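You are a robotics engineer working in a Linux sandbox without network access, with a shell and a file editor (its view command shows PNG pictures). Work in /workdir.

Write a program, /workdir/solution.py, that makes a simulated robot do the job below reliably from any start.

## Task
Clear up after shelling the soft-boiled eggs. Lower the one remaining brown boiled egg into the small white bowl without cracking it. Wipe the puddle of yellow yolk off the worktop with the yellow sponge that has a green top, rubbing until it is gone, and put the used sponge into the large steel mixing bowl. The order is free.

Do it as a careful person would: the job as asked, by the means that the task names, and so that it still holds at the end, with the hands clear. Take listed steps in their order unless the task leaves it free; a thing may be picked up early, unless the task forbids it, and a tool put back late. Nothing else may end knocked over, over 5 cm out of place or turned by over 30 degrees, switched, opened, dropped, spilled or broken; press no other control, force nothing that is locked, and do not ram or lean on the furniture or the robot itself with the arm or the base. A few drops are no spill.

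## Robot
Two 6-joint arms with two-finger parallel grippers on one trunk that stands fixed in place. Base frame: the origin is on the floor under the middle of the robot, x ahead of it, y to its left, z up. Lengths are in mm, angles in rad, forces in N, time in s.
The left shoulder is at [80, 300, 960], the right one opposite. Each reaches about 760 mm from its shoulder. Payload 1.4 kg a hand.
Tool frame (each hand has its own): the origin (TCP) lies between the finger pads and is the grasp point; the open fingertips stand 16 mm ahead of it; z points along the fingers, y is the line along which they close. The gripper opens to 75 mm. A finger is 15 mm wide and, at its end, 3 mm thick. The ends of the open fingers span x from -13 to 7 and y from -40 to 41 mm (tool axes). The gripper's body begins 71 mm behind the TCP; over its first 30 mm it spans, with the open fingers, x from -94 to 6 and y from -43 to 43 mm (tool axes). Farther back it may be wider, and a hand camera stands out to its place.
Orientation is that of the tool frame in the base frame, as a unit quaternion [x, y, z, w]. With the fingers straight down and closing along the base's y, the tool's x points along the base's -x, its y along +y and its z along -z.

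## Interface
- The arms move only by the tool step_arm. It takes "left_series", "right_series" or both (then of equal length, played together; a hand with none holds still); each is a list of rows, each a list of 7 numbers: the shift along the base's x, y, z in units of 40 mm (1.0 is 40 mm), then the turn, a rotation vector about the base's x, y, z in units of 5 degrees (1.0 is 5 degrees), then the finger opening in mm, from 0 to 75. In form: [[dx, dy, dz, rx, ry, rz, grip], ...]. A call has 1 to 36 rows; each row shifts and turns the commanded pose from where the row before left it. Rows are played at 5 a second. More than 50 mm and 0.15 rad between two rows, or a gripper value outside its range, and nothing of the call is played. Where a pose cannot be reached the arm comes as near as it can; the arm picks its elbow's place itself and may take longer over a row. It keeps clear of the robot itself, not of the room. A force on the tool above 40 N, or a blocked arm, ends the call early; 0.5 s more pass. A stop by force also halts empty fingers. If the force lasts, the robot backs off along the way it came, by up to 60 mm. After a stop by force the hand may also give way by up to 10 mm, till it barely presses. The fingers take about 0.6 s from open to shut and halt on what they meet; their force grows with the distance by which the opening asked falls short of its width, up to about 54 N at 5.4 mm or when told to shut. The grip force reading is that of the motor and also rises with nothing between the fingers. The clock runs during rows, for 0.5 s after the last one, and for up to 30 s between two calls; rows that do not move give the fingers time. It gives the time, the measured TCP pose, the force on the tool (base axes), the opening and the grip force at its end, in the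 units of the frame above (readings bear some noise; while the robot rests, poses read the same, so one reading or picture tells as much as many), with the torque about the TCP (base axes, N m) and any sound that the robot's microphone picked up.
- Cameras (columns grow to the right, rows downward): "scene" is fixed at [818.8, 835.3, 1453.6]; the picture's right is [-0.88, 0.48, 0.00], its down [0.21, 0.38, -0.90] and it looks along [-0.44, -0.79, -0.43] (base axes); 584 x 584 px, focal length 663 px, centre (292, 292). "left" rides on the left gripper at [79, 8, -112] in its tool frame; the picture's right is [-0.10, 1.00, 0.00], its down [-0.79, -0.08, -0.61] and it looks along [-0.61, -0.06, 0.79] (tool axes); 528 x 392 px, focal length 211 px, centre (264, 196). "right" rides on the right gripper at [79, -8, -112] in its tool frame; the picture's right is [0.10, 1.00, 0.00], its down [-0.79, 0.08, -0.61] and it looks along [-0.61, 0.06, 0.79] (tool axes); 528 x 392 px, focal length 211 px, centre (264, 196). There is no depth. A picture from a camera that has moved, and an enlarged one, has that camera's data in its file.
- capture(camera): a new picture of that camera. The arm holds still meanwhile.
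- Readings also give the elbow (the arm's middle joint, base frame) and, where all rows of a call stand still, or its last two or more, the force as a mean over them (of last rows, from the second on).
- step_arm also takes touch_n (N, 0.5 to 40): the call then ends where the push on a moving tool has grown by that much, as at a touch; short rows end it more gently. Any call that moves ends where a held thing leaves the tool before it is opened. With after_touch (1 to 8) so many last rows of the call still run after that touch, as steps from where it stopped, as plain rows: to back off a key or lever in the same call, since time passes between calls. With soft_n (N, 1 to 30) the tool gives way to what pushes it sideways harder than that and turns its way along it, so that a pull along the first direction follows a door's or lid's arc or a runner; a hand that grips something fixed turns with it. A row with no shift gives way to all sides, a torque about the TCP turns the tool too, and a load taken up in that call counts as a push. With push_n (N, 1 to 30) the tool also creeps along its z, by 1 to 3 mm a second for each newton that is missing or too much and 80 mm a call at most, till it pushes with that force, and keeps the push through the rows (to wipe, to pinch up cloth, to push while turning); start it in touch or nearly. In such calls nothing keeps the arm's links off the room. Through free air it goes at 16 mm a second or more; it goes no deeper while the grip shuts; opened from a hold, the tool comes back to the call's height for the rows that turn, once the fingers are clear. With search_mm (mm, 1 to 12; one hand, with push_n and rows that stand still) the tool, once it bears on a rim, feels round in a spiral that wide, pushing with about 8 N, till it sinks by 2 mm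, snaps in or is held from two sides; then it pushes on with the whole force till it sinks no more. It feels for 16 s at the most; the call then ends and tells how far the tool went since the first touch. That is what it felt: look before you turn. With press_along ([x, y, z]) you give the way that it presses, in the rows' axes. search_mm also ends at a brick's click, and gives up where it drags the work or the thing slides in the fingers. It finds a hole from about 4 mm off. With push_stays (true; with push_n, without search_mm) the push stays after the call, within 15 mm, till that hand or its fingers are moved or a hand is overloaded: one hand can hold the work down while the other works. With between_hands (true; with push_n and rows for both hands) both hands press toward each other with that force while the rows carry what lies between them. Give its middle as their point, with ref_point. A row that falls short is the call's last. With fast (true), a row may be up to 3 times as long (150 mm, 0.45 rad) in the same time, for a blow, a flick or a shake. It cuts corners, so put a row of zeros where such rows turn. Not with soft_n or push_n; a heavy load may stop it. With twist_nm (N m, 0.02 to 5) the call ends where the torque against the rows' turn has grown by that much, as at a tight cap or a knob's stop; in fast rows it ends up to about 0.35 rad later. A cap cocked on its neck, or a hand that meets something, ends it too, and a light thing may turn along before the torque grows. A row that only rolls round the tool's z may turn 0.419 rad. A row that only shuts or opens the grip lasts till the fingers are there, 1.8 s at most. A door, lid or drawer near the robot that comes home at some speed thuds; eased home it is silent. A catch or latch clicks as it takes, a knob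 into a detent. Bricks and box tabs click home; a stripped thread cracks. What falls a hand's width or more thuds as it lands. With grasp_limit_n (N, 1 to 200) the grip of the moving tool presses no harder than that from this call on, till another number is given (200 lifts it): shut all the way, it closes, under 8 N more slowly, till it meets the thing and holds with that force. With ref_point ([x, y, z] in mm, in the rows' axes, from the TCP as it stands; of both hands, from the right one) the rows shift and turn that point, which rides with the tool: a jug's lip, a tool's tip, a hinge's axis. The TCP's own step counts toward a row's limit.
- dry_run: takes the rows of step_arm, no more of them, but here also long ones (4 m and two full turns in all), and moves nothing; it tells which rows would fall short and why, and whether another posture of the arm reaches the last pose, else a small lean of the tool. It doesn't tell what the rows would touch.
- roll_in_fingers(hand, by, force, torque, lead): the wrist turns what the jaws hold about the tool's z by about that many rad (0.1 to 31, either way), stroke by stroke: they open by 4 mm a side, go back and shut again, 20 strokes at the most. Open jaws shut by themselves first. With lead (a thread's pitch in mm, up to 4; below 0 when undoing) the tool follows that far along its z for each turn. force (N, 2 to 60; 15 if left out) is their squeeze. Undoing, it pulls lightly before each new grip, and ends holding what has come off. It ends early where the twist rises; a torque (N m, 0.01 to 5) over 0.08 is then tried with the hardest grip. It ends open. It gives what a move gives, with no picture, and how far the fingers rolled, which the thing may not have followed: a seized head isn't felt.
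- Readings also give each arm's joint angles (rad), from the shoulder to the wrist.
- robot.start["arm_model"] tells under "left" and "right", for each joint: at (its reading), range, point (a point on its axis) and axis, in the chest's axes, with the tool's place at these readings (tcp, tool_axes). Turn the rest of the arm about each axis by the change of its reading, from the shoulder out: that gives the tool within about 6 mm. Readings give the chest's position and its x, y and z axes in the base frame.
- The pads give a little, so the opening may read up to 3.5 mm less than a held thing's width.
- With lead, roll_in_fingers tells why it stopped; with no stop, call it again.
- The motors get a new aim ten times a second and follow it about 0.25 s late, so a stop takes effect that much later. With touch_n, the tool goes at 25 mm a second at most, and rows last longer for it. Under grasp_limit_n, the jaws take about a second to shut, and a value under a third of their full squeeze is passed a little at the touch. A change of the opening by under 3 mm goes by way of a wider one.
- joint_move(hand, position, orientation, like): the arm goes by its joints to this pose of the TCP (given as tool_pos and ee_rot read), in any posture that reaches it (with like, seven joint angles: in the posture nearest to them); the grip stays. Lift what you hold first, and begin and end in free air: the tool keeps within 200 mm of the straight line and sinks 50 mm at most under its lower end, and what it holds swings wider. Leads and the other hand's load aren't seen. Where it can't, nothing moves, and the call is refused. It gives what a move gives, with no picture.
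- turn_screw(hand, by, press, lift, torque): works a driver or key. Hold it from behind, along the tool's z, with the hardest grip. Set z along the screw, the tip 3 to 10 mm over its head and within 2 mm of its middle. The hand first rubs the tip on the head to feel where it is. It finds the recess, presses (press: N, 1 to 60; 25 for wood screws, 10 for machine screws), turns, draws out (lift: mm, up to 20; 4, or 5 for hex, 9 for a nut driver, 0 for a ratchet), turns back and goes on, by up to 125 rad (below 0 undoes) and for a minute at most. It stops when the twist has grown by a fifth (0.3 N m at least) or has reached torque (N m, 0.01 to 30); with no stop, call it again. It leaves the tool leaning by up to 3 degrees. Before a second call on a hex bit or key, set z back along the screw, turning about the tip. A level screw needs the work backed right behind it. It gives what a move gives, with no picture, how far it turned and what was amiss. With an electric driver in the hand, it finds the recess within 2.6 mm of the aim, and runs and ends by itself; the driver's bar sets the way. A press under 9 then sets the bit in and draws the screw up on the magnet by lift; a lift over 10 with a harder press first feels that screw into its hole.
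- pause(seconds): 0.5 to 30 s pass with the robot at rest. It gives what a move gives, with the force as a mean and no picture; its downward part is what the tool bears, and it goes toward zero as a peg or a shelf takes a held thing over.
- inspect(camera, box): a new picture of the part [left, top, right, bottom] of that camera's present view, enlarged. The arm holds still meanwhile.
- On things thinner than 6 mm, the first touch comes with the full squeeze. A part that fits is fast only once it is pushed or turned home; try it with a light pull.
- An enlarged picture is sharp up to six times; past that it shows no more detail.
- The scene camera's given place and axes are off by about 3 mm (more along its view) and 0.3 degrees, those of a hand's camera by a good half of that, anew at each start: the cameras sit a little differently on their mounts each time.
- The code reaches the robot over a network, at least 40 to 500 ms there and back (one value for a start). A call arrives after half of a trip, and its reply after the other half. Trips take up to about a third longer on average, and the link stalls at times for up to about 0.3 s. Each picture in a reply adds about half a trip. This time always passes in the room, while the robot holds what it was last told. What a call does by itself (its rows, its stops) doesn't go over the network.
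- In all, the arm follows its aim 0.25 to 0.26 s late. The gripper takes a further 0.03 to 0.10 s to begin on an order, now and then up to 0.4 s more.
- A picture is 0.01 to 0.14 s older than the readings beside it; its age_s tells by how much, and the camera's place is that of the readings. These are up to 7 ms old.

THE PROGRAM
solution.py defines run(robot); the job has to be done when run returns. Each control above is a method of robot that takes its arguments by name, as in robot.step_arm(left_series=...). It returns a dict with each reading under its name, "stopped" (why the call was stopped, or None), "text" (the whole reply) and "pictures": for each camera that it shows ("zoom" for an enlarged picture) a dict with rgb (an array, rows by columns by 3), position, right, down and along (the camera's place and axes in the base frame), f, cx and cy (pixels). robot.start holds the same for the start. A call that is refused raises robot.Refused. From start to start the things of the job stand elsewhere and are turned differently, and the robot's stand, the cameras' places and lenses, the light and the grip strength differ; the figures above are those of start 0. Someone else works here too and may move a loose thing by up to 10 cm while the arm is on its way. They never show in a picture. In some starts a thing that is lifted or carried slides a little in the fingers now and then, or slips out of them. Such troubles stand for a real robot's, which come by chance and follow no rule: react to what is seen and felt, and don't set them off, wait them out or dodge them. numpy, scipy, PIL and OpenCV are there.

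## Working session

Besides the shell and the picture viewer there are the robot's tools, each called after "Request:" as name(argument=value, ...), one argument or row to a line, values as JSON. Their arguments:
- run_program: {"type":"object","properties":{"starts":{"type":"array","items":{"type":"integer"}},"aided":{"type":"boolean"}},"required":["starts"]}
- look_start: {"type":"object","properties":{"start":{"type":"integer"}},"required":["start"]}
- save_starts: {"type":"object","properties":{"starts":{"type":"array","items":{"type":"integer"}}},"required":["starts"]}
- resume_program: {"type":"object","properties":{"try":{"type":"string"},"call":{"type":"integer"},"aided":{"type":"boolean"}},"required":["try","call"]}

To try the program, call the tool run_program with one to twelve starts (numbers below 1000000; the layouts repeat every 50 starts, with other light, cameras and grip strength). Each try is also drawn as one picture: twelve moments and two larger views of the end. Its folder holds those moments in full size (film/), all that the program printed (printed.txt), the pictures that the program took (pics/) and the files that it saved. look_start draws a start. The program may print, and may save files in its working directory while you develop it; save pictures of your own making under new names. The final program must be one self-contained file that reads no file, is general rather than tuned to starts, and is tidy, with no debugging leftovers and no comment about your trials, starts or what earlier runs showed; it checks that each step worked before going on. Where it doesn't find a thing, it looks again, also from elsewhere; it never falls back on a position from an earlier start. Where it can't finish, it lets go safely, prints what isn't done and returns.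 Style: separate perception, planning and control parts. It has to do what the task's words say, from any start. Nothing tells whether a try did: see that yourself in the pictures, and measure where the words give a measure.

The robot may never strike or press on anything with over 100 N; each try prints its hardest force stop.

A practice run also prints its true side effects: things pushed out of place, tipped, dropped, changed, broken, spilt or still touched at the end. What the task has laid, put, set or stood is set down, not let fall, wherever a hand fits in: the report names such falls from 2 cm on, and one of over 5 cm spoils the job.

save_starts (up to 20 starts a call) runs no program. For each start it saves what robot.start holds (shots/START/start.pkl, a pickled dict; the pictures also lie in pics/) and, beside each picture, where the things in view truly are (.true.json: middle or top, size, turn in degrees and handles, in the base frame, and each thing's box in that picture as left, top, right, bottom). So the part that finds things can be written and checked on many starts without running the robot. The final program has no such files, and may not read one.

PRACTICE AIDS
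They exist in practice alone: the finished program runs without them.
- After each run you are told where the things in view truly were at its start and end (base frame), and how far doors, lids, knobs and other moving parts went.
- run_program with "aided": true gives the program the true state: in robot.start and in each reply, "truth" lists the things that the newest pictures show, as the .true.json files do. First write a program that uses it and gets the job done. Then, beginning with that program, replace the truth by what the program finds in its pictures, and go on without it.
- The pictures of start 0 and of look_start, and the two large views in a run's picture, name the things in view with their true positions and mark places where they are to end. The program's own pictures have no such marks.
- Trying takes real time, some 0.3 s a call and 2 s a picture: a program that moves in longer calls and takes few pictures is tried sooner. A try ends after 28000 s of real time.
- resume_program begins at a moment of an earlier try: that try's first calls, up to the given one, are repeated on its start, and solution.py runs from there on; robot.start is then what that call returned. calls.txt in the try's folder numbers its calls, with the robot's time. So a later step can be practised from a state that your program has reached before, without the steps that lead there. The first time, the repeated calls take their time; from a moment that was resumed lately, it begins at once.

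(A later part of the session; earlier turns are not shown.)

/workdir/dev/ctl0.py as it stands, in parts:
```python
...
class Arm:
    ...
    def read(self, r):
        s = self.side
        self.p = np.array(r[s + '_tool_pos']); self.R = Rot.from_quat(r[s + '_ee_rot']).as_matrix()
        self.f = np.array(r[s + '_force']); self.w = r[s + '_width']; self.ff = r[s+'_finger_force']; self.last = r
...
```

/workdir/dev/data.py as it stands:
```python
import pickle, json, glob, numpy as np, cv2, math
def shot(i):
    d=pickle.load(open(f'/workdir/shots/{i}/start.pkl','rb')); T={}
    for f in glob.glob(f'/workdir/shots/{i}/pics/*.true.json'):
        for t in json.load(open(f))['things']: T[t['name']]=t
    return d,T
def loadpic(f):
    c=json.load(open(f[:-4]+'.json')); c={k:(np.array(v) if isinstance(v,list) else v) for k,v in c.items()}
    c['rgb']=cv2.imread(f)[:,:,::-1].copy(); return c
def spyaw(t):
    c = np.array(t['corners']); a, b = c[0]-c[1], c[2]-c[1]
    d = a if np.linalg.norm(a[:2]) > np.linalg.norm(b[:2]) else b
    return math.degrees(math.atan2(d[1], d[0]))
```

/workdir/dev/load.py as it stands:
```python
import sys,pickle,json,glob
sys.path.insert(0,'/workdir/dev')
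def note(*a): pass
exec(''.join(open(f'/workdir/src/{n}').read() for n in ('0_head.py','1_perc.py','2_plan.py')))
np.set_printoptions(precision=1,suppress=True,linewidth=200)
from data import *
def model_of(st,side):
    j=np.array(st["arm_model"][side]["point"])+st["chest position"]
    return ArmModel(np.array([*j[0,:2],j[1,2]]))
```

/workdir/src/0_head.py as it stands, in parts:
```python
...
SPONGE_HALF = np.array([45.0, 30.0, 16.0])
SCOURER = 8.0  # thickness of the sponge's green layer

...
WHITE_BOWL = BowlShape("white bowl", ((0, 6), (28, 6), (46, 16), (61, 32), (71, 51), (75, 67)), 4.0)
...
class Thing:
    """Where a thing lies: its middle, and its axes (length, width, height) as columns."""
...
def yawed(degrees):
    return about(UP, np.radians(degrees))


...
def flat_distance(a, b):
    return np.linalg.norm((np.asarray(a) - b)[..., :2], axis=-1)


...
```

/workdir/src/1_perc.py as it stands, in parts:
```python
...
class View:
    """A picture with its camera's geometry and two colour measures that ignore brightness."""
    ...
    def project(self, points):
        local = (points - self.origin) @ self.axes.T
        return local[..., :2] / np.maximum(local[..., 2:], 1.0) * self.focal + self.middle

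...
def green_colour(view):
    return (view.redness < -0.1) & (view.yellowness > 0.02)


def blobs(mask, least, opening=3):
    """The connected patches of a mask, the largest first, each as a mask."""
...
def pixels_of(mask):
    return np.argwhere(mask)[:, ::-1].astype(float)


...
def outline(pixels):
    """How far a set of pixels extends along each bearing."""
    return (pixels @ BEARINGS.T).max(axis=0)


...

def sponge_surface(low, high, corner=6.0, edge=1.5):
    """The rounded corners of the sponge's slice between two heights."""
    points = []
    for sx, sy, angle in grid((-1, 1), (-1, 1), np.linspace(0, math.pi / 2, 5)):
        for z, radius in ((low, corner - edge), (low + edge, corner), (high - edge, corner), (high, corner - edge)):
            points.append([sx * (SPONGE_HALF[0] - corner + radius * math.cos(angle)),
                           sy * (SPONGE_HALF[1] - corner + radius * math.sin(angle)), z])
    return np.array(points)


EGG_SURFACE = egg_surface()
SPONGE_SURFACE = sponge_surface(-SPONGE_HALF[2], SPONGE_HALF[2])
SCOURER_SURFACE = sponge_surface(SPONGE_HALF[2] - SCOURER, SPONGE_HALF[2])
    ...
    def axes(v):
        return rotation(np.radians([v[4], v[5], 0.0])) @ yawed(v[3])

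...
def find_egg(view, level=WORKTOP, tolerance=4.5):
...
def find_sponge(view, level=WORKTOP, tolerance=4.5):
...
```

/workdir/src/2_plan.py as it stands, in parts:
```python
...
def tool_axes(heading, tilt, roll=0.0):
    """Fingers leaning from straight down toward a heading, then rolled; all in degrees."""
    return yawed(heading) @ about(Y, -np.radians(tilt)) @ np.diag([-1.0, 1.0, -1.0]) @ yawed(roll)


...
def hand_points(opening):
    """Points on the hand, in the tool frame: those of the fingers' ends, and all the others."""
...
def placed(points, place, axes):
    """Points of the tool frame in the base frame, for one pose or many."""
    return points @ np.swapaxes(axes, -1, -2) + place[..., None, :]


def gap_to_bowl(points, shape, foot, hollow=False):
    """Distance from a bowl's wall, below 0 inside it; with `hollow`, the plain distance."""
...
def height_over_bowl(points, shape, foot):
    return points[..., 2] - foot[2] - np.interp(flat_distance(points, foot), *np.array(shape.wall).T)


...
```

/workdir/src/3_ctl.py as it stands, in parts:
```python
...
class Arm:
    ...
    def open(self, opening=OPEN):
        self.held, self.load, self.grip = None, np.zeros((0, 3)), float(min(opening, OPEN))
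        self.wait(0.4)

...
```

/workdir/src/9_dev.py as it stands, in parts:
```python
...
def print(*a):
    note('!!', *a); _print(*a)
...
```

View /workdir/tmp/a.png

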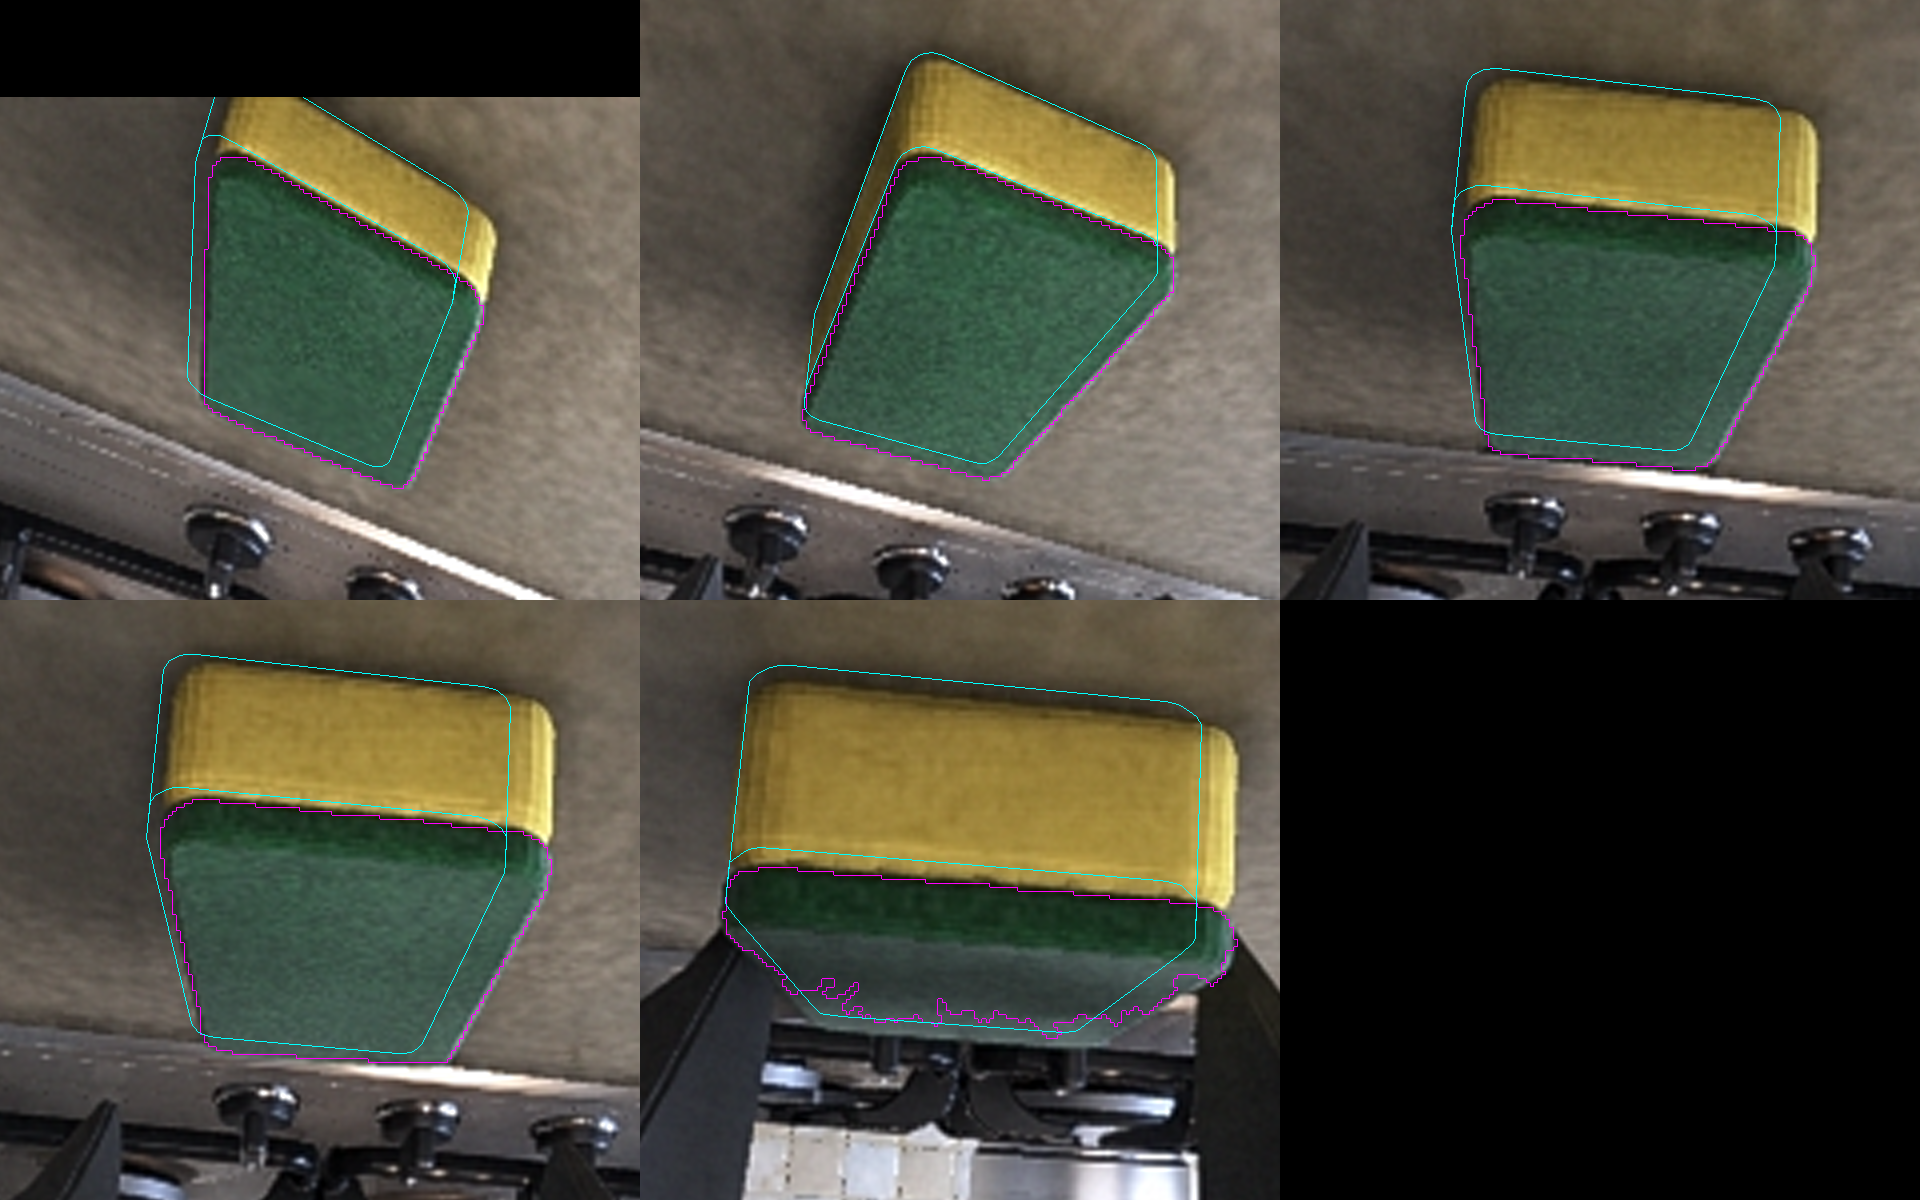

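```bash
cd /workdir && cat > dev/t_sp2.py <<'E'
exec(open('/workdir/dev/load.py').read())
D=[]
for k in (6,7,8,9):
    d=pickle.load(open(f'runs/006_start1/view{k:02d}.pkl','rb')); v=View(d); t=d['truth']['sponge']
    D.append((v,outline(pixels_of(blobs(green_colour(v),80)[0]))+.3,np.array(t['centre']),spyaw(t)))
def res(p):
    global SPONGE_HALF
    SPONGE_HALF=np.array([p[0],p[1],16]); s=sponge_surface(16-p[2],16,p[3],p[4])
    return np.concatenate([outline(v.project(s@yawed(y+p[8]).T+c+p[5:8]))-o for v,o,c,y in D]+[p[5:8]/3])
r=least_squares(res,[47,32,8,6,2,0,0,0,0]); print(r.x,np.abs(r.fun).mean())
# fingers
ims=[]
for i in range(0,6):
  st,T=shot(i)
  for side in ('left','right'):
    v=View(st['pictures'][side]); p=np.array(st[side+'_tool_pos']); A=Rotation.from_quat(st[side+'_ee_rot']).as_matrix(); w=st[side+'_width']
    print(i,side,(v.origin-p)@A,v.focal,(v.axes@A).ravel().round(2).tolist())
    S=3; im=cv2.resize(((v.rgb/255.)**.6*255).astype(np.uint8),None,fx=S,fy=S,interpolation=cv2.INTER_CUBIC)
    for s in (-1,1):
        q=(v.project(np.array([[6,s*w/2,16],[6,s*w/2,-57],[6,s*(w/2+26),-57],[6,s*(w/2+5),0],[6,s*(w/2+3),16]])@A.T+p)+.5)*S
        cv2.polylines(im,[q.astype(np.int32)],True,(0,255,255),1)
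    if i<3: ims.append(im[140*S:320*S,100*S:430*S])
cv2.imwrite('tmp/a.png',np.vstack([np.hstack(ims[k:k+2]) for k in (0,2,4)])[...,::-1])
E
python3 dev/t_sp2.py
```

```text
[48.  33.6 10.2  9.   2.3  6.1  5.6  0.4  0.1] 0.6995007197239402
0 left [  78.7    8.2 -111.7] 210.9 [-0.1, 1.0, 0.0, -0.79, -0.07, -0.61, -0.61, -0.06, 0.79]
0 right [  79.3   -8.3 -112.7] 210.9 [0.1, 1.0, 0.0, -0.79, 0.08, -0.61, -0.61, 0.06, 0.79]
1 left [  79.     7.3 -112. ] 210.9 [-0.1, 1.0, -0.0, -0.79, -0.08, -0.61, -0.61, -0.06, 0.79]
1 right [  78.3   -7.9 -112.5] 210.9 [0.1, 1.0, -0.0, -0.79, 0.08, -0.61, -0.61, 0.06, 0.79]
2 left [  79.3    7.6 -111.8] 210.9 [-0.1, 1.0, -0.0, -0.79, -0.08, -0.61, -0.61, -0.06, 0.79]
2 right [  78.5   -8.3 -112.7] 210.9 [0.1, 1.0, -0.0, -0.79, 0.08, -0.61, -0.61, 0.06, 0.79]
3 left [  78.7    7.  -111.6] 210.9 [-0.1, 1.0, 0.0, -0.79, -0.08, -0.61, -0.61, -0.06, 0.79]
3 right [  78.6   -7.  -112.6] 210.9 [0.1, 1.0, 0.0, -0.79, 0.08, -0.61, -0.61, 0.06, 0.79]
4 left [  78.3    7.9 -111.8] 210.9 [-0.1, 1.0, 0.0, -0.79, -0.08, -0.61, -0.61, -0.06, 0.79]
4 right [  79.3   -7.7 -112.8] 210.9 [0.1, 1.0, 0.0, -0.79, 0.08, -0.61, -0.61, 0.06, 0.79]
5 left [  78.9    8.2 -111.6] 210.9 [-0.1, 1.0, -0.0, -0.79, -0.08, -0.61, -0.61, -0.06, 0.79]
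5 right [  79.2   -7.9 -112.4] 210.9 [0.1, 1.0, 0.0, -0.79, 0.08, -0.61, -0.61, 0.06, 0.79]
```

View /workdir/tmp/a.png

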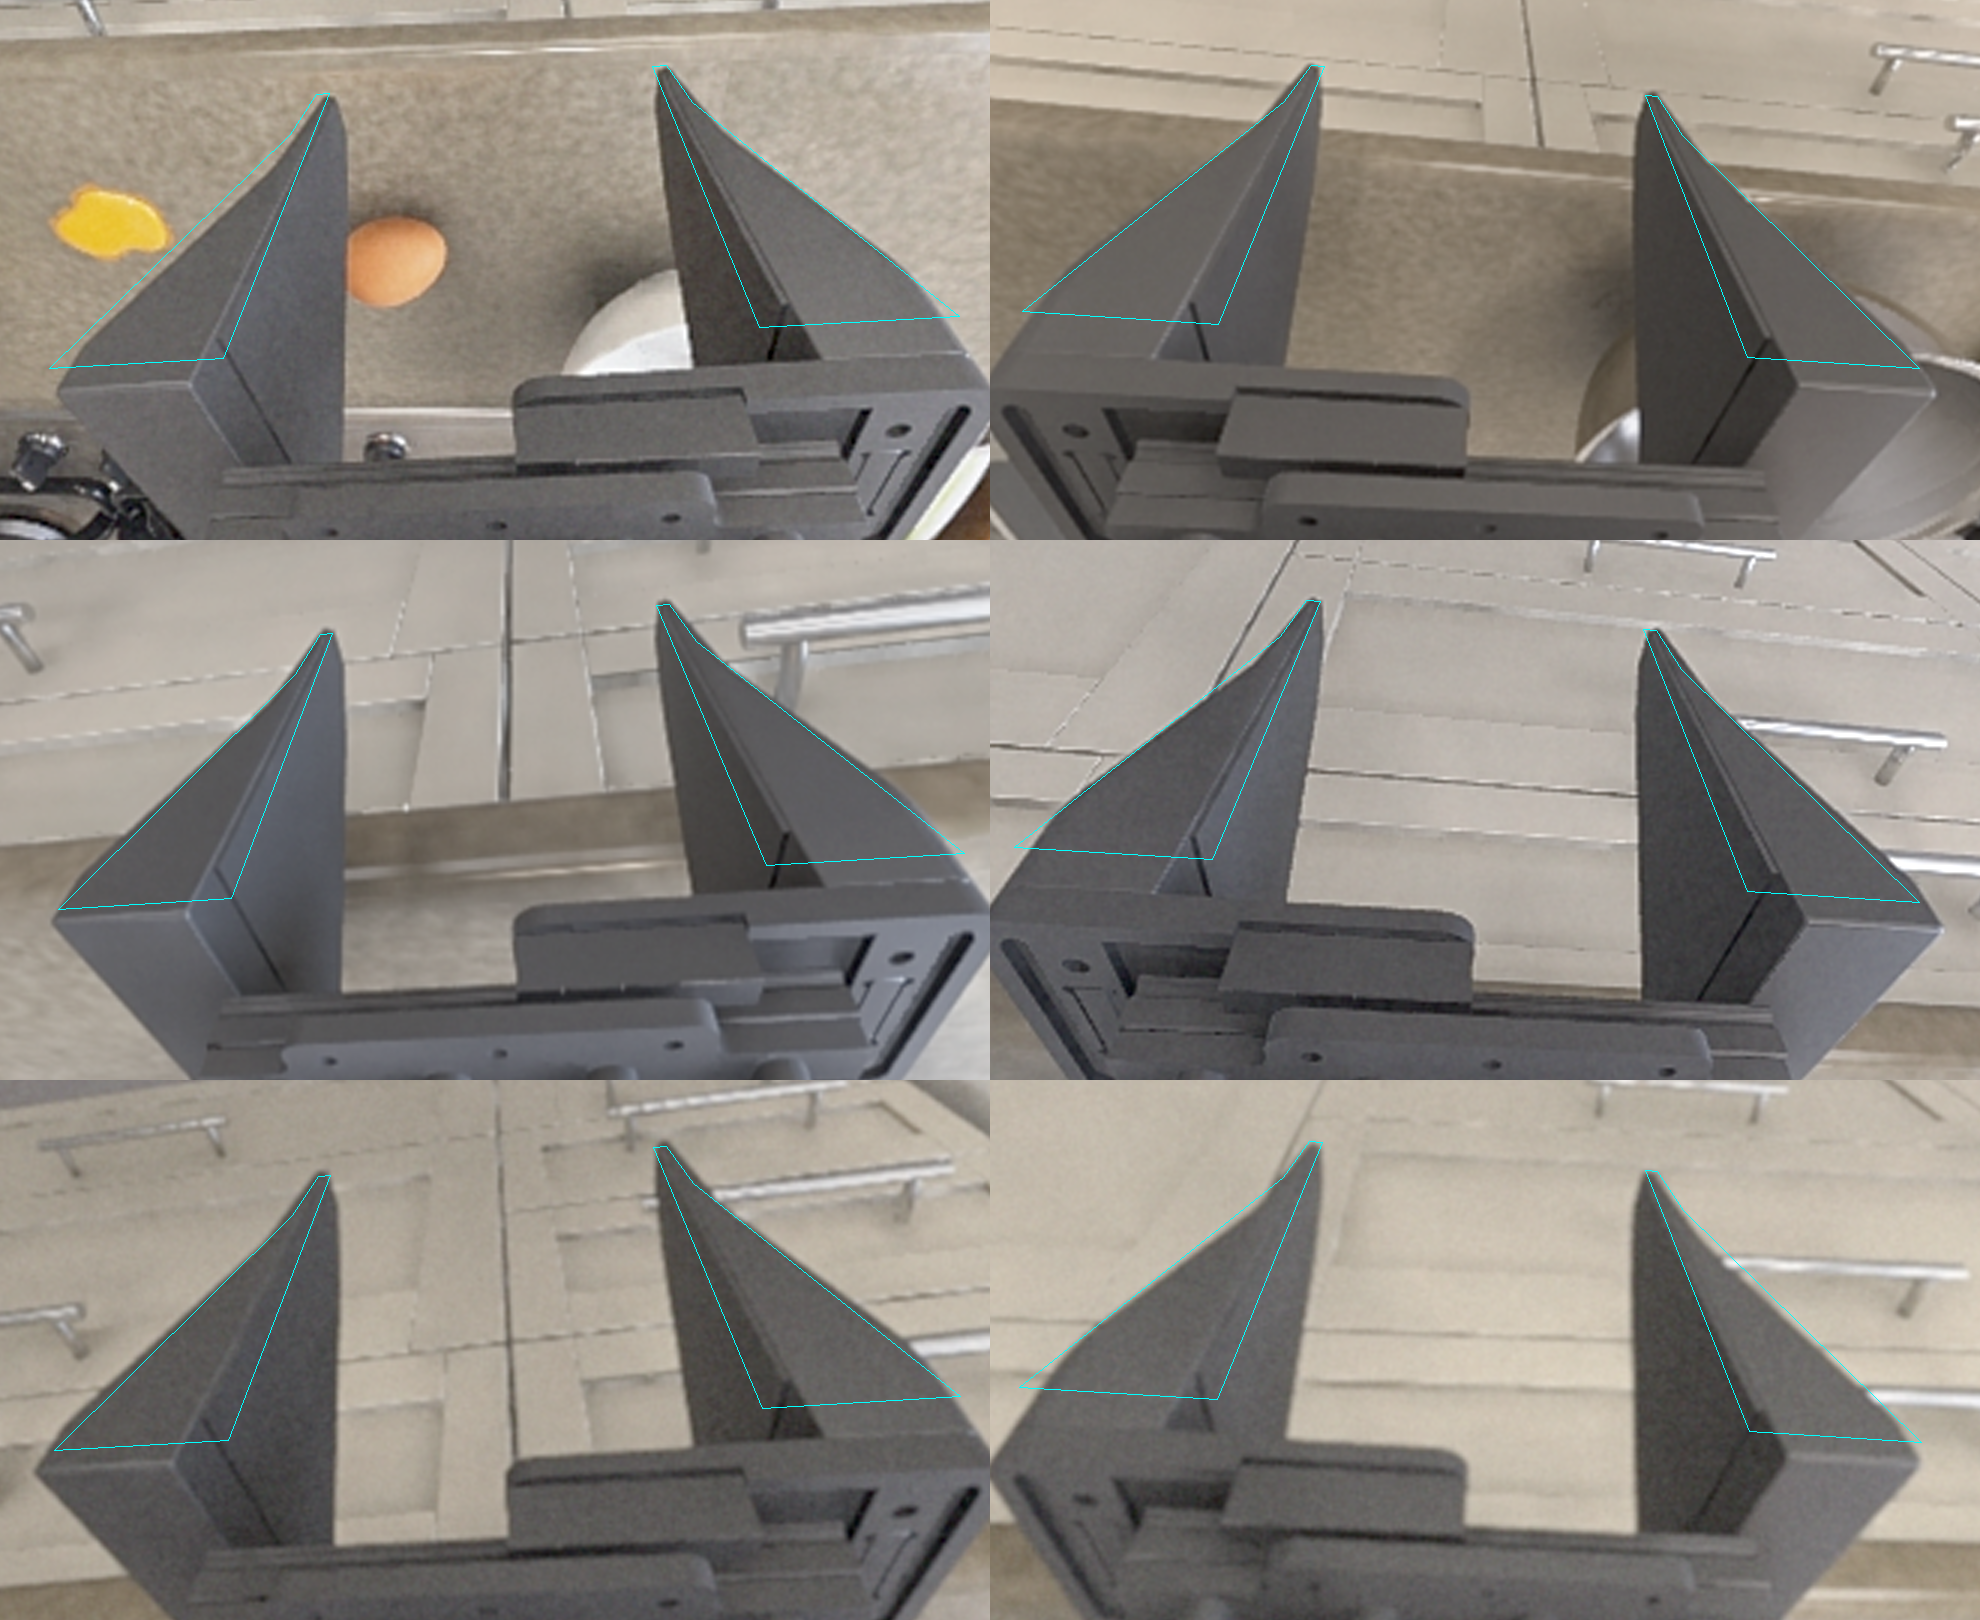

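```bash
cd /workdir && sed -i 's/^SPONGE_HALF = .*/SPONGE_HALF = np.array([48.0, 33.0, 16.0])/; s/^SCOURER = 8.0/SCOURER = 9.5/' src/0_head.py && sed -i 's/corner=6.0, edge=1.5/corner=8.0, edge=2.0/' src/1_perc.py && cat > dev/t_sp.py <<'E'
exec(open('/workdir/dev/load.py').read())
ims=[]
for k in (7,8,9,10,11,12):
    d=pickle.load(open(f'runs/006_start1/view{k:02d}.pkl','rb')); v=View(d); t=d['truth']['sponge']
    S=4; im=cv2.resize(v.rgb,None,fx=S,fy=S,interpolation=cv2.INTER_CUBIC)
    p0,A=d['pose']; w=d['width']
    f=find_sponge(v); print(k,t['centre'],np.mean(t['corners'],0),t['corners'],f and (f.centre,f.yaw,(f.centre-p0)@A), A[:,1].round(3).tolist())
    th=Thing(np.array(t['centre']),yawed(spyaw(t)))
    for surf in (SCOURER_SURFACE,SPONGE_SURFACE):
        p=(v.project(surf@th.axes.T+th.centre)+.5)*S
        cv2.polylines(im,[cv2.convexHull(p.astype(np.int32))],True,(0,255,255),1)
    for s in (-1,1):
        q=(v.project(np.array([[6,s*w/2,16],[6,s*w/2,-57],[-27,s*w/2,-20],[-8,s*w/2,16]])@A.T+p0)+.5)*S
        cv2.polylines(im,[q.astype(np.int32)],True,(255,0,255),1)
    c=((v.project(th.centre)+.5)*S).astype(int)
    im=cv2.copyMakeBorder(im,300,300,320,320,cv2.BORDER_CONSTANT)[c[1]:c[1]+600,c[0]:c[0]+640]
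    ims.append(im)
cv2.imwrite('tmp/a.png',np.vstack([np.hstack(ims[:3]),np.hstack(ims[3:])])[...,::-1])
E
python3 dev/t_sp.py
```

```text
7 [608.0, -102.0, 916.0] [ 608.  -102.   909.5] [[654.0, -130.0, 929.0], [651.0, -70.0, 903.0], [562.0, -74.0, 903.0], [565.0, -134.0, 903.0]] (array([613.3, -97.8, 915.8]), -177.32065964907136, array([ 23.8,   5.9, 123.5])) [-0.335, 0.942, -0.004]
8 [608.0, -102.0, 916.0] [ 608.  -102.   909.5] [[654.0, -130.0, 929.0], [651.0, -70.0, 903.0], [562.0, -74.0, 903.0], [565.0, -134.0, 903.0]] (array([612. , -96.7, 918.5]), 2.8130445192410747, array([22.6,  7.5, 97.4])) [-0.04, 0.999, -0.001]
9 [608.0, -102.0, 916.0] [ 608.  -102.   909.5] [[654.0, -130.0, 929.0], [651.0, -70.0, 903.0], [562.0, -74.0, 903.0], [565.0, -134.0, 903.0]] (array([611.4, -96.6, 917.8]), 2.7283972502330465, array([22.8,  0.7, 78.1])) [-0.044, 0.999, 0.009]
10 [608.0, -102.0, 916.0] [ 608. -102.  916.] [[654.0, -130.0, 929.0], [651.0, -70.0, 929.0], [562.0, -74.0, 903.0], [565.0, -134.0, 903.0]] (array([610.9, -99.1, 917.6]), 2.823261147079456, array([ 1.6, -2.7, 20.6])) [-0.047, 0.999, 0.006]
11 [610.0, -97.0, 917.0] [611.  -97.  904.8] [[655.0, -127.0, 904.0], [653.0, -64.0, 904.0], [567.0, -67.0, 906.0], [569.0, -130.0, 905.0]] (array([620.7, -90.9, 917. ]), 5.678481176558215, array([-1.4,  4.2, 27.6])) [-0.049, 0.999, 0.009]
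12 [515.0, 2.0, 1059.0] [ 515.     2.2 1047.2] [[568.0, -1.0, 1048.0], [534.0, 52.0, 1047.0], [462.0, 6.0, 1047.0], [496.0, -48.0, 1047.0]] None [-0.551, 0.835, -0.001]
```

View /workdir/tmp/a.png

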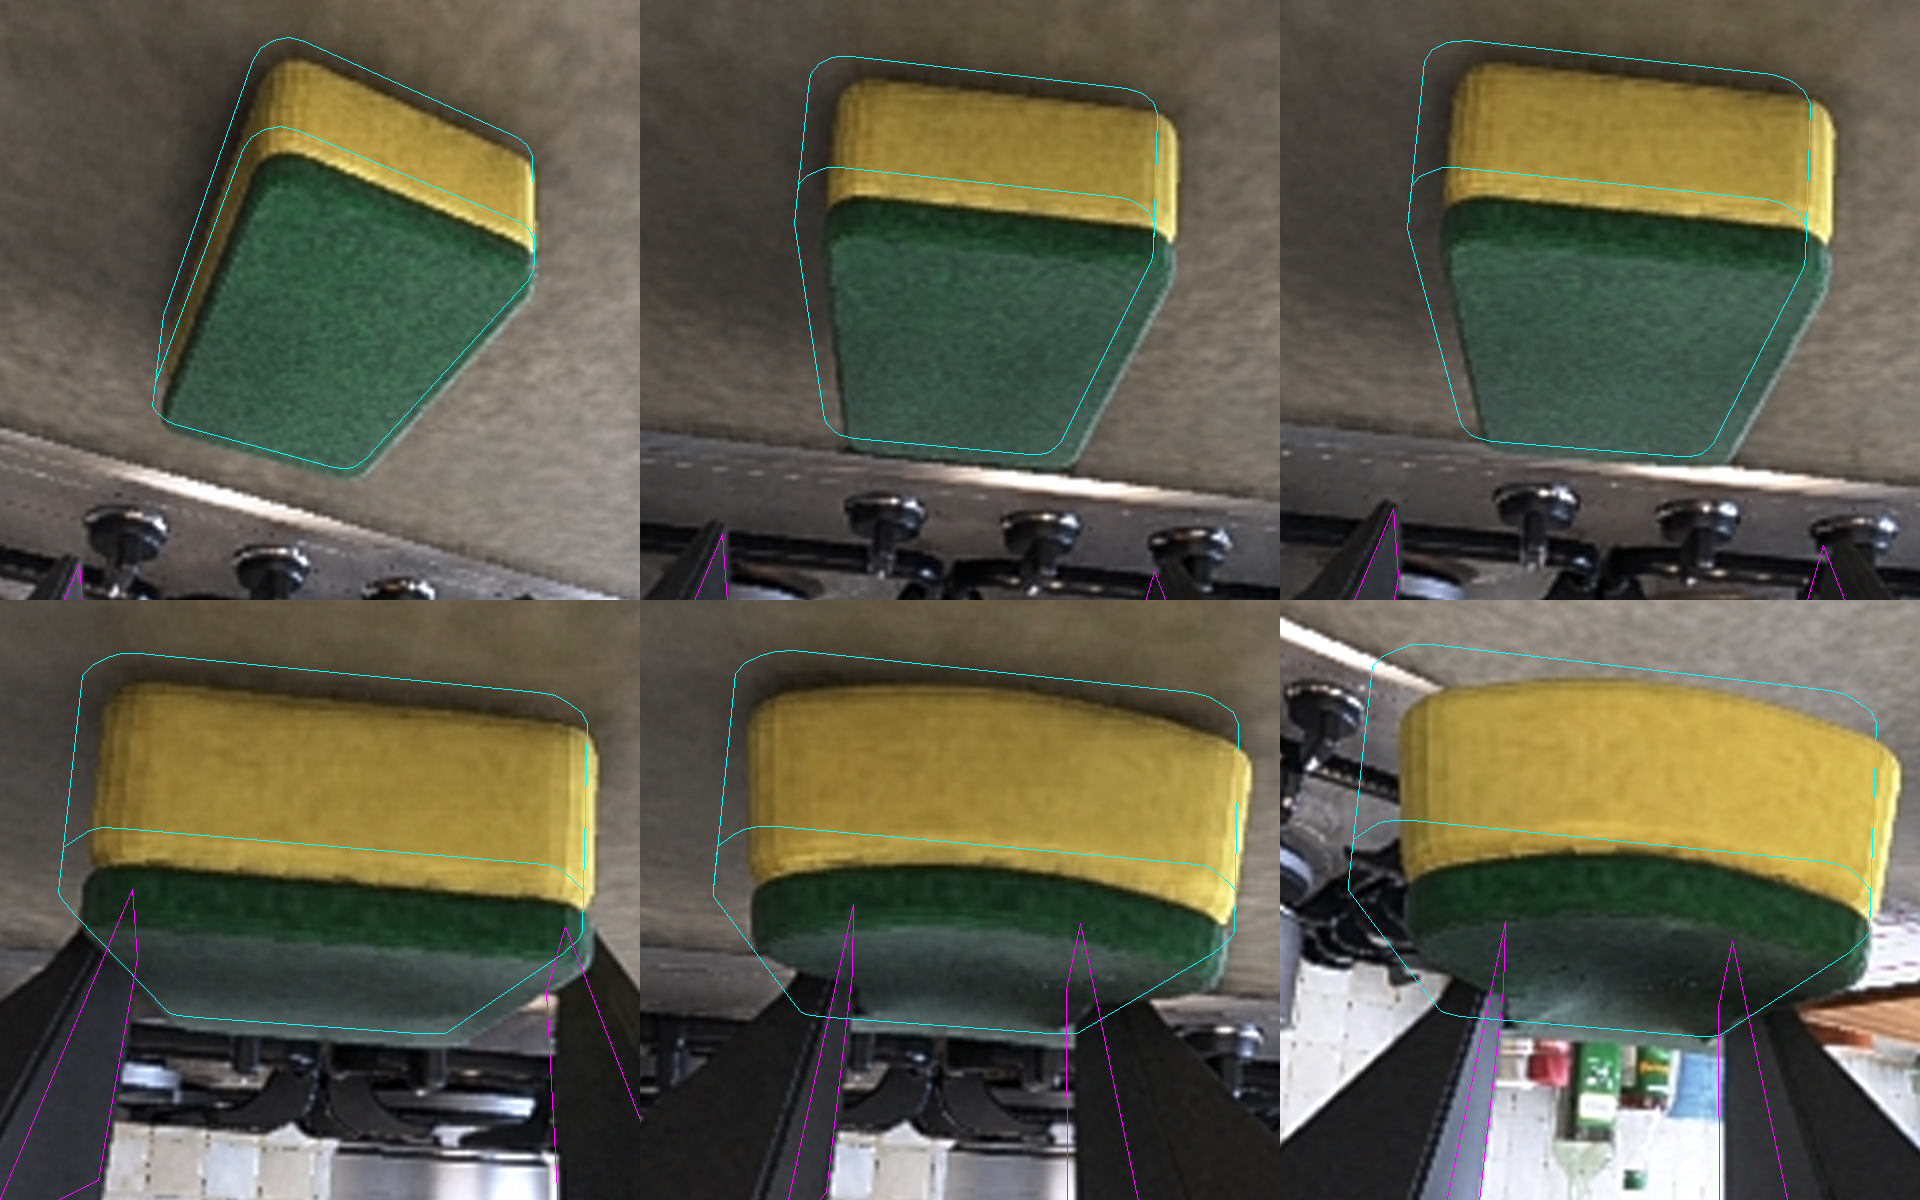

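```bash
cd /workdir && cat > dev/t_egg.py <<'E'
exec(open('/workdir/dev/load.py').read())
for k in (0,1,2,3,4):
    d=pickle.load(open(f'runs/006_start1/view{k:02d}.pkl','rb')); v=View(d); t=d['truth']['boiled egg']
    p0,A=d['pose']; w=d['width']
    f=find_egg(v,t['centre'][2]-20.7); print(k,t['centre'],f and (f.centre,f.yaw,(f.centre-p0)@A))
    if f: h=(f.centre-p0)@A
A=tool_axes(8.5,36)
for e,b in (((631,387,932.7),(609,382)),((630,387,932.3),(609,382)),((624,385,930),(609,382)),((619,384,929.3),(609,382)),((621,385,928.2),(609,382)),((639,389,932.6),(615,385))):
    p=np.array(e)-A@(h*(1,0,1)); foot=np.array([*b,900.])
    pts=placed(hand_points(56.7)[0],p,A); hh=height_over_bowl(pts,WHITE_BOWL,foot); i=hh.argmin()
    rest=placed(hand_points(56.7)[1],p,A)
    print(e,hh.min().round(1),hand_points(56.7)[0][i],flat_distance(pts[i],foot).round(1),pts[i,2].round(1),'egg',height_over_bowl(EGG_SURFACE@yawed(98).T+e,WHITE_BOWL,foot).min().round(1),'rest',gap_to_bowl(rest,WHITE_BOWL,foot,True).min().round(1))
E
python3 dev/t_egg.py
```

```text
0 [560.0, 187.0, 920.0] (array([558.4, 185.7, 920.8]), 110.2508402132587, array([ 24.9,  -0.7, 123.8]))
1 [560.0, 187.0, 920.0] (array([559.4, 187.6, 919.3]), 109.8420845647676, array([ 4.7,  2.8, 56.5]))
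2 [560.0, 187.0, 920.0] (array([561.9, 187.4, 916.8]), 117.57950908261641, array([-0.8, -1. ,  7.6]))
3 [544.0, 371.0, 1046.0] (array([ 546.8,  369.7, 1041. ]), 111.1166300838602, array([-5.7, -0.8,  2.6]))
4 [609.0, 381.0, 1009.0] (array([ 612.1,  379.3, 1004.6]), 114.95648590632551, array([-2.6, -0.2,  5.8]))
(631, 387, 932.7) 7.0 [ 6.  31.4 16. ] 39.4 919.4 egg 4.8 rest 18.9
(630, 387, 932.3) 6.8 [ 6.  31.4 16. ] 39.0 919.0 egg 4.5 rest 18.2
(624, 385, 930) 6.7 [ 6.  31.4 16. ] 35.1 916.7 egg 2.2 rest 15.6
(619, 384, 929.3) 7.1 [ 6.  31.4 16. ] 33.2 916.0 egg 1.5 rest 13.3
(621, 385, 928.2) 5.3 [ 6.  31.4 16. ] 34.5 914.9 egg 0.4 rest 13.1
(639, 389, 932.6) 6.9 [ 6.  31.4 16. ] 39.4 919.3 egg 3.7 rest 20.3
```

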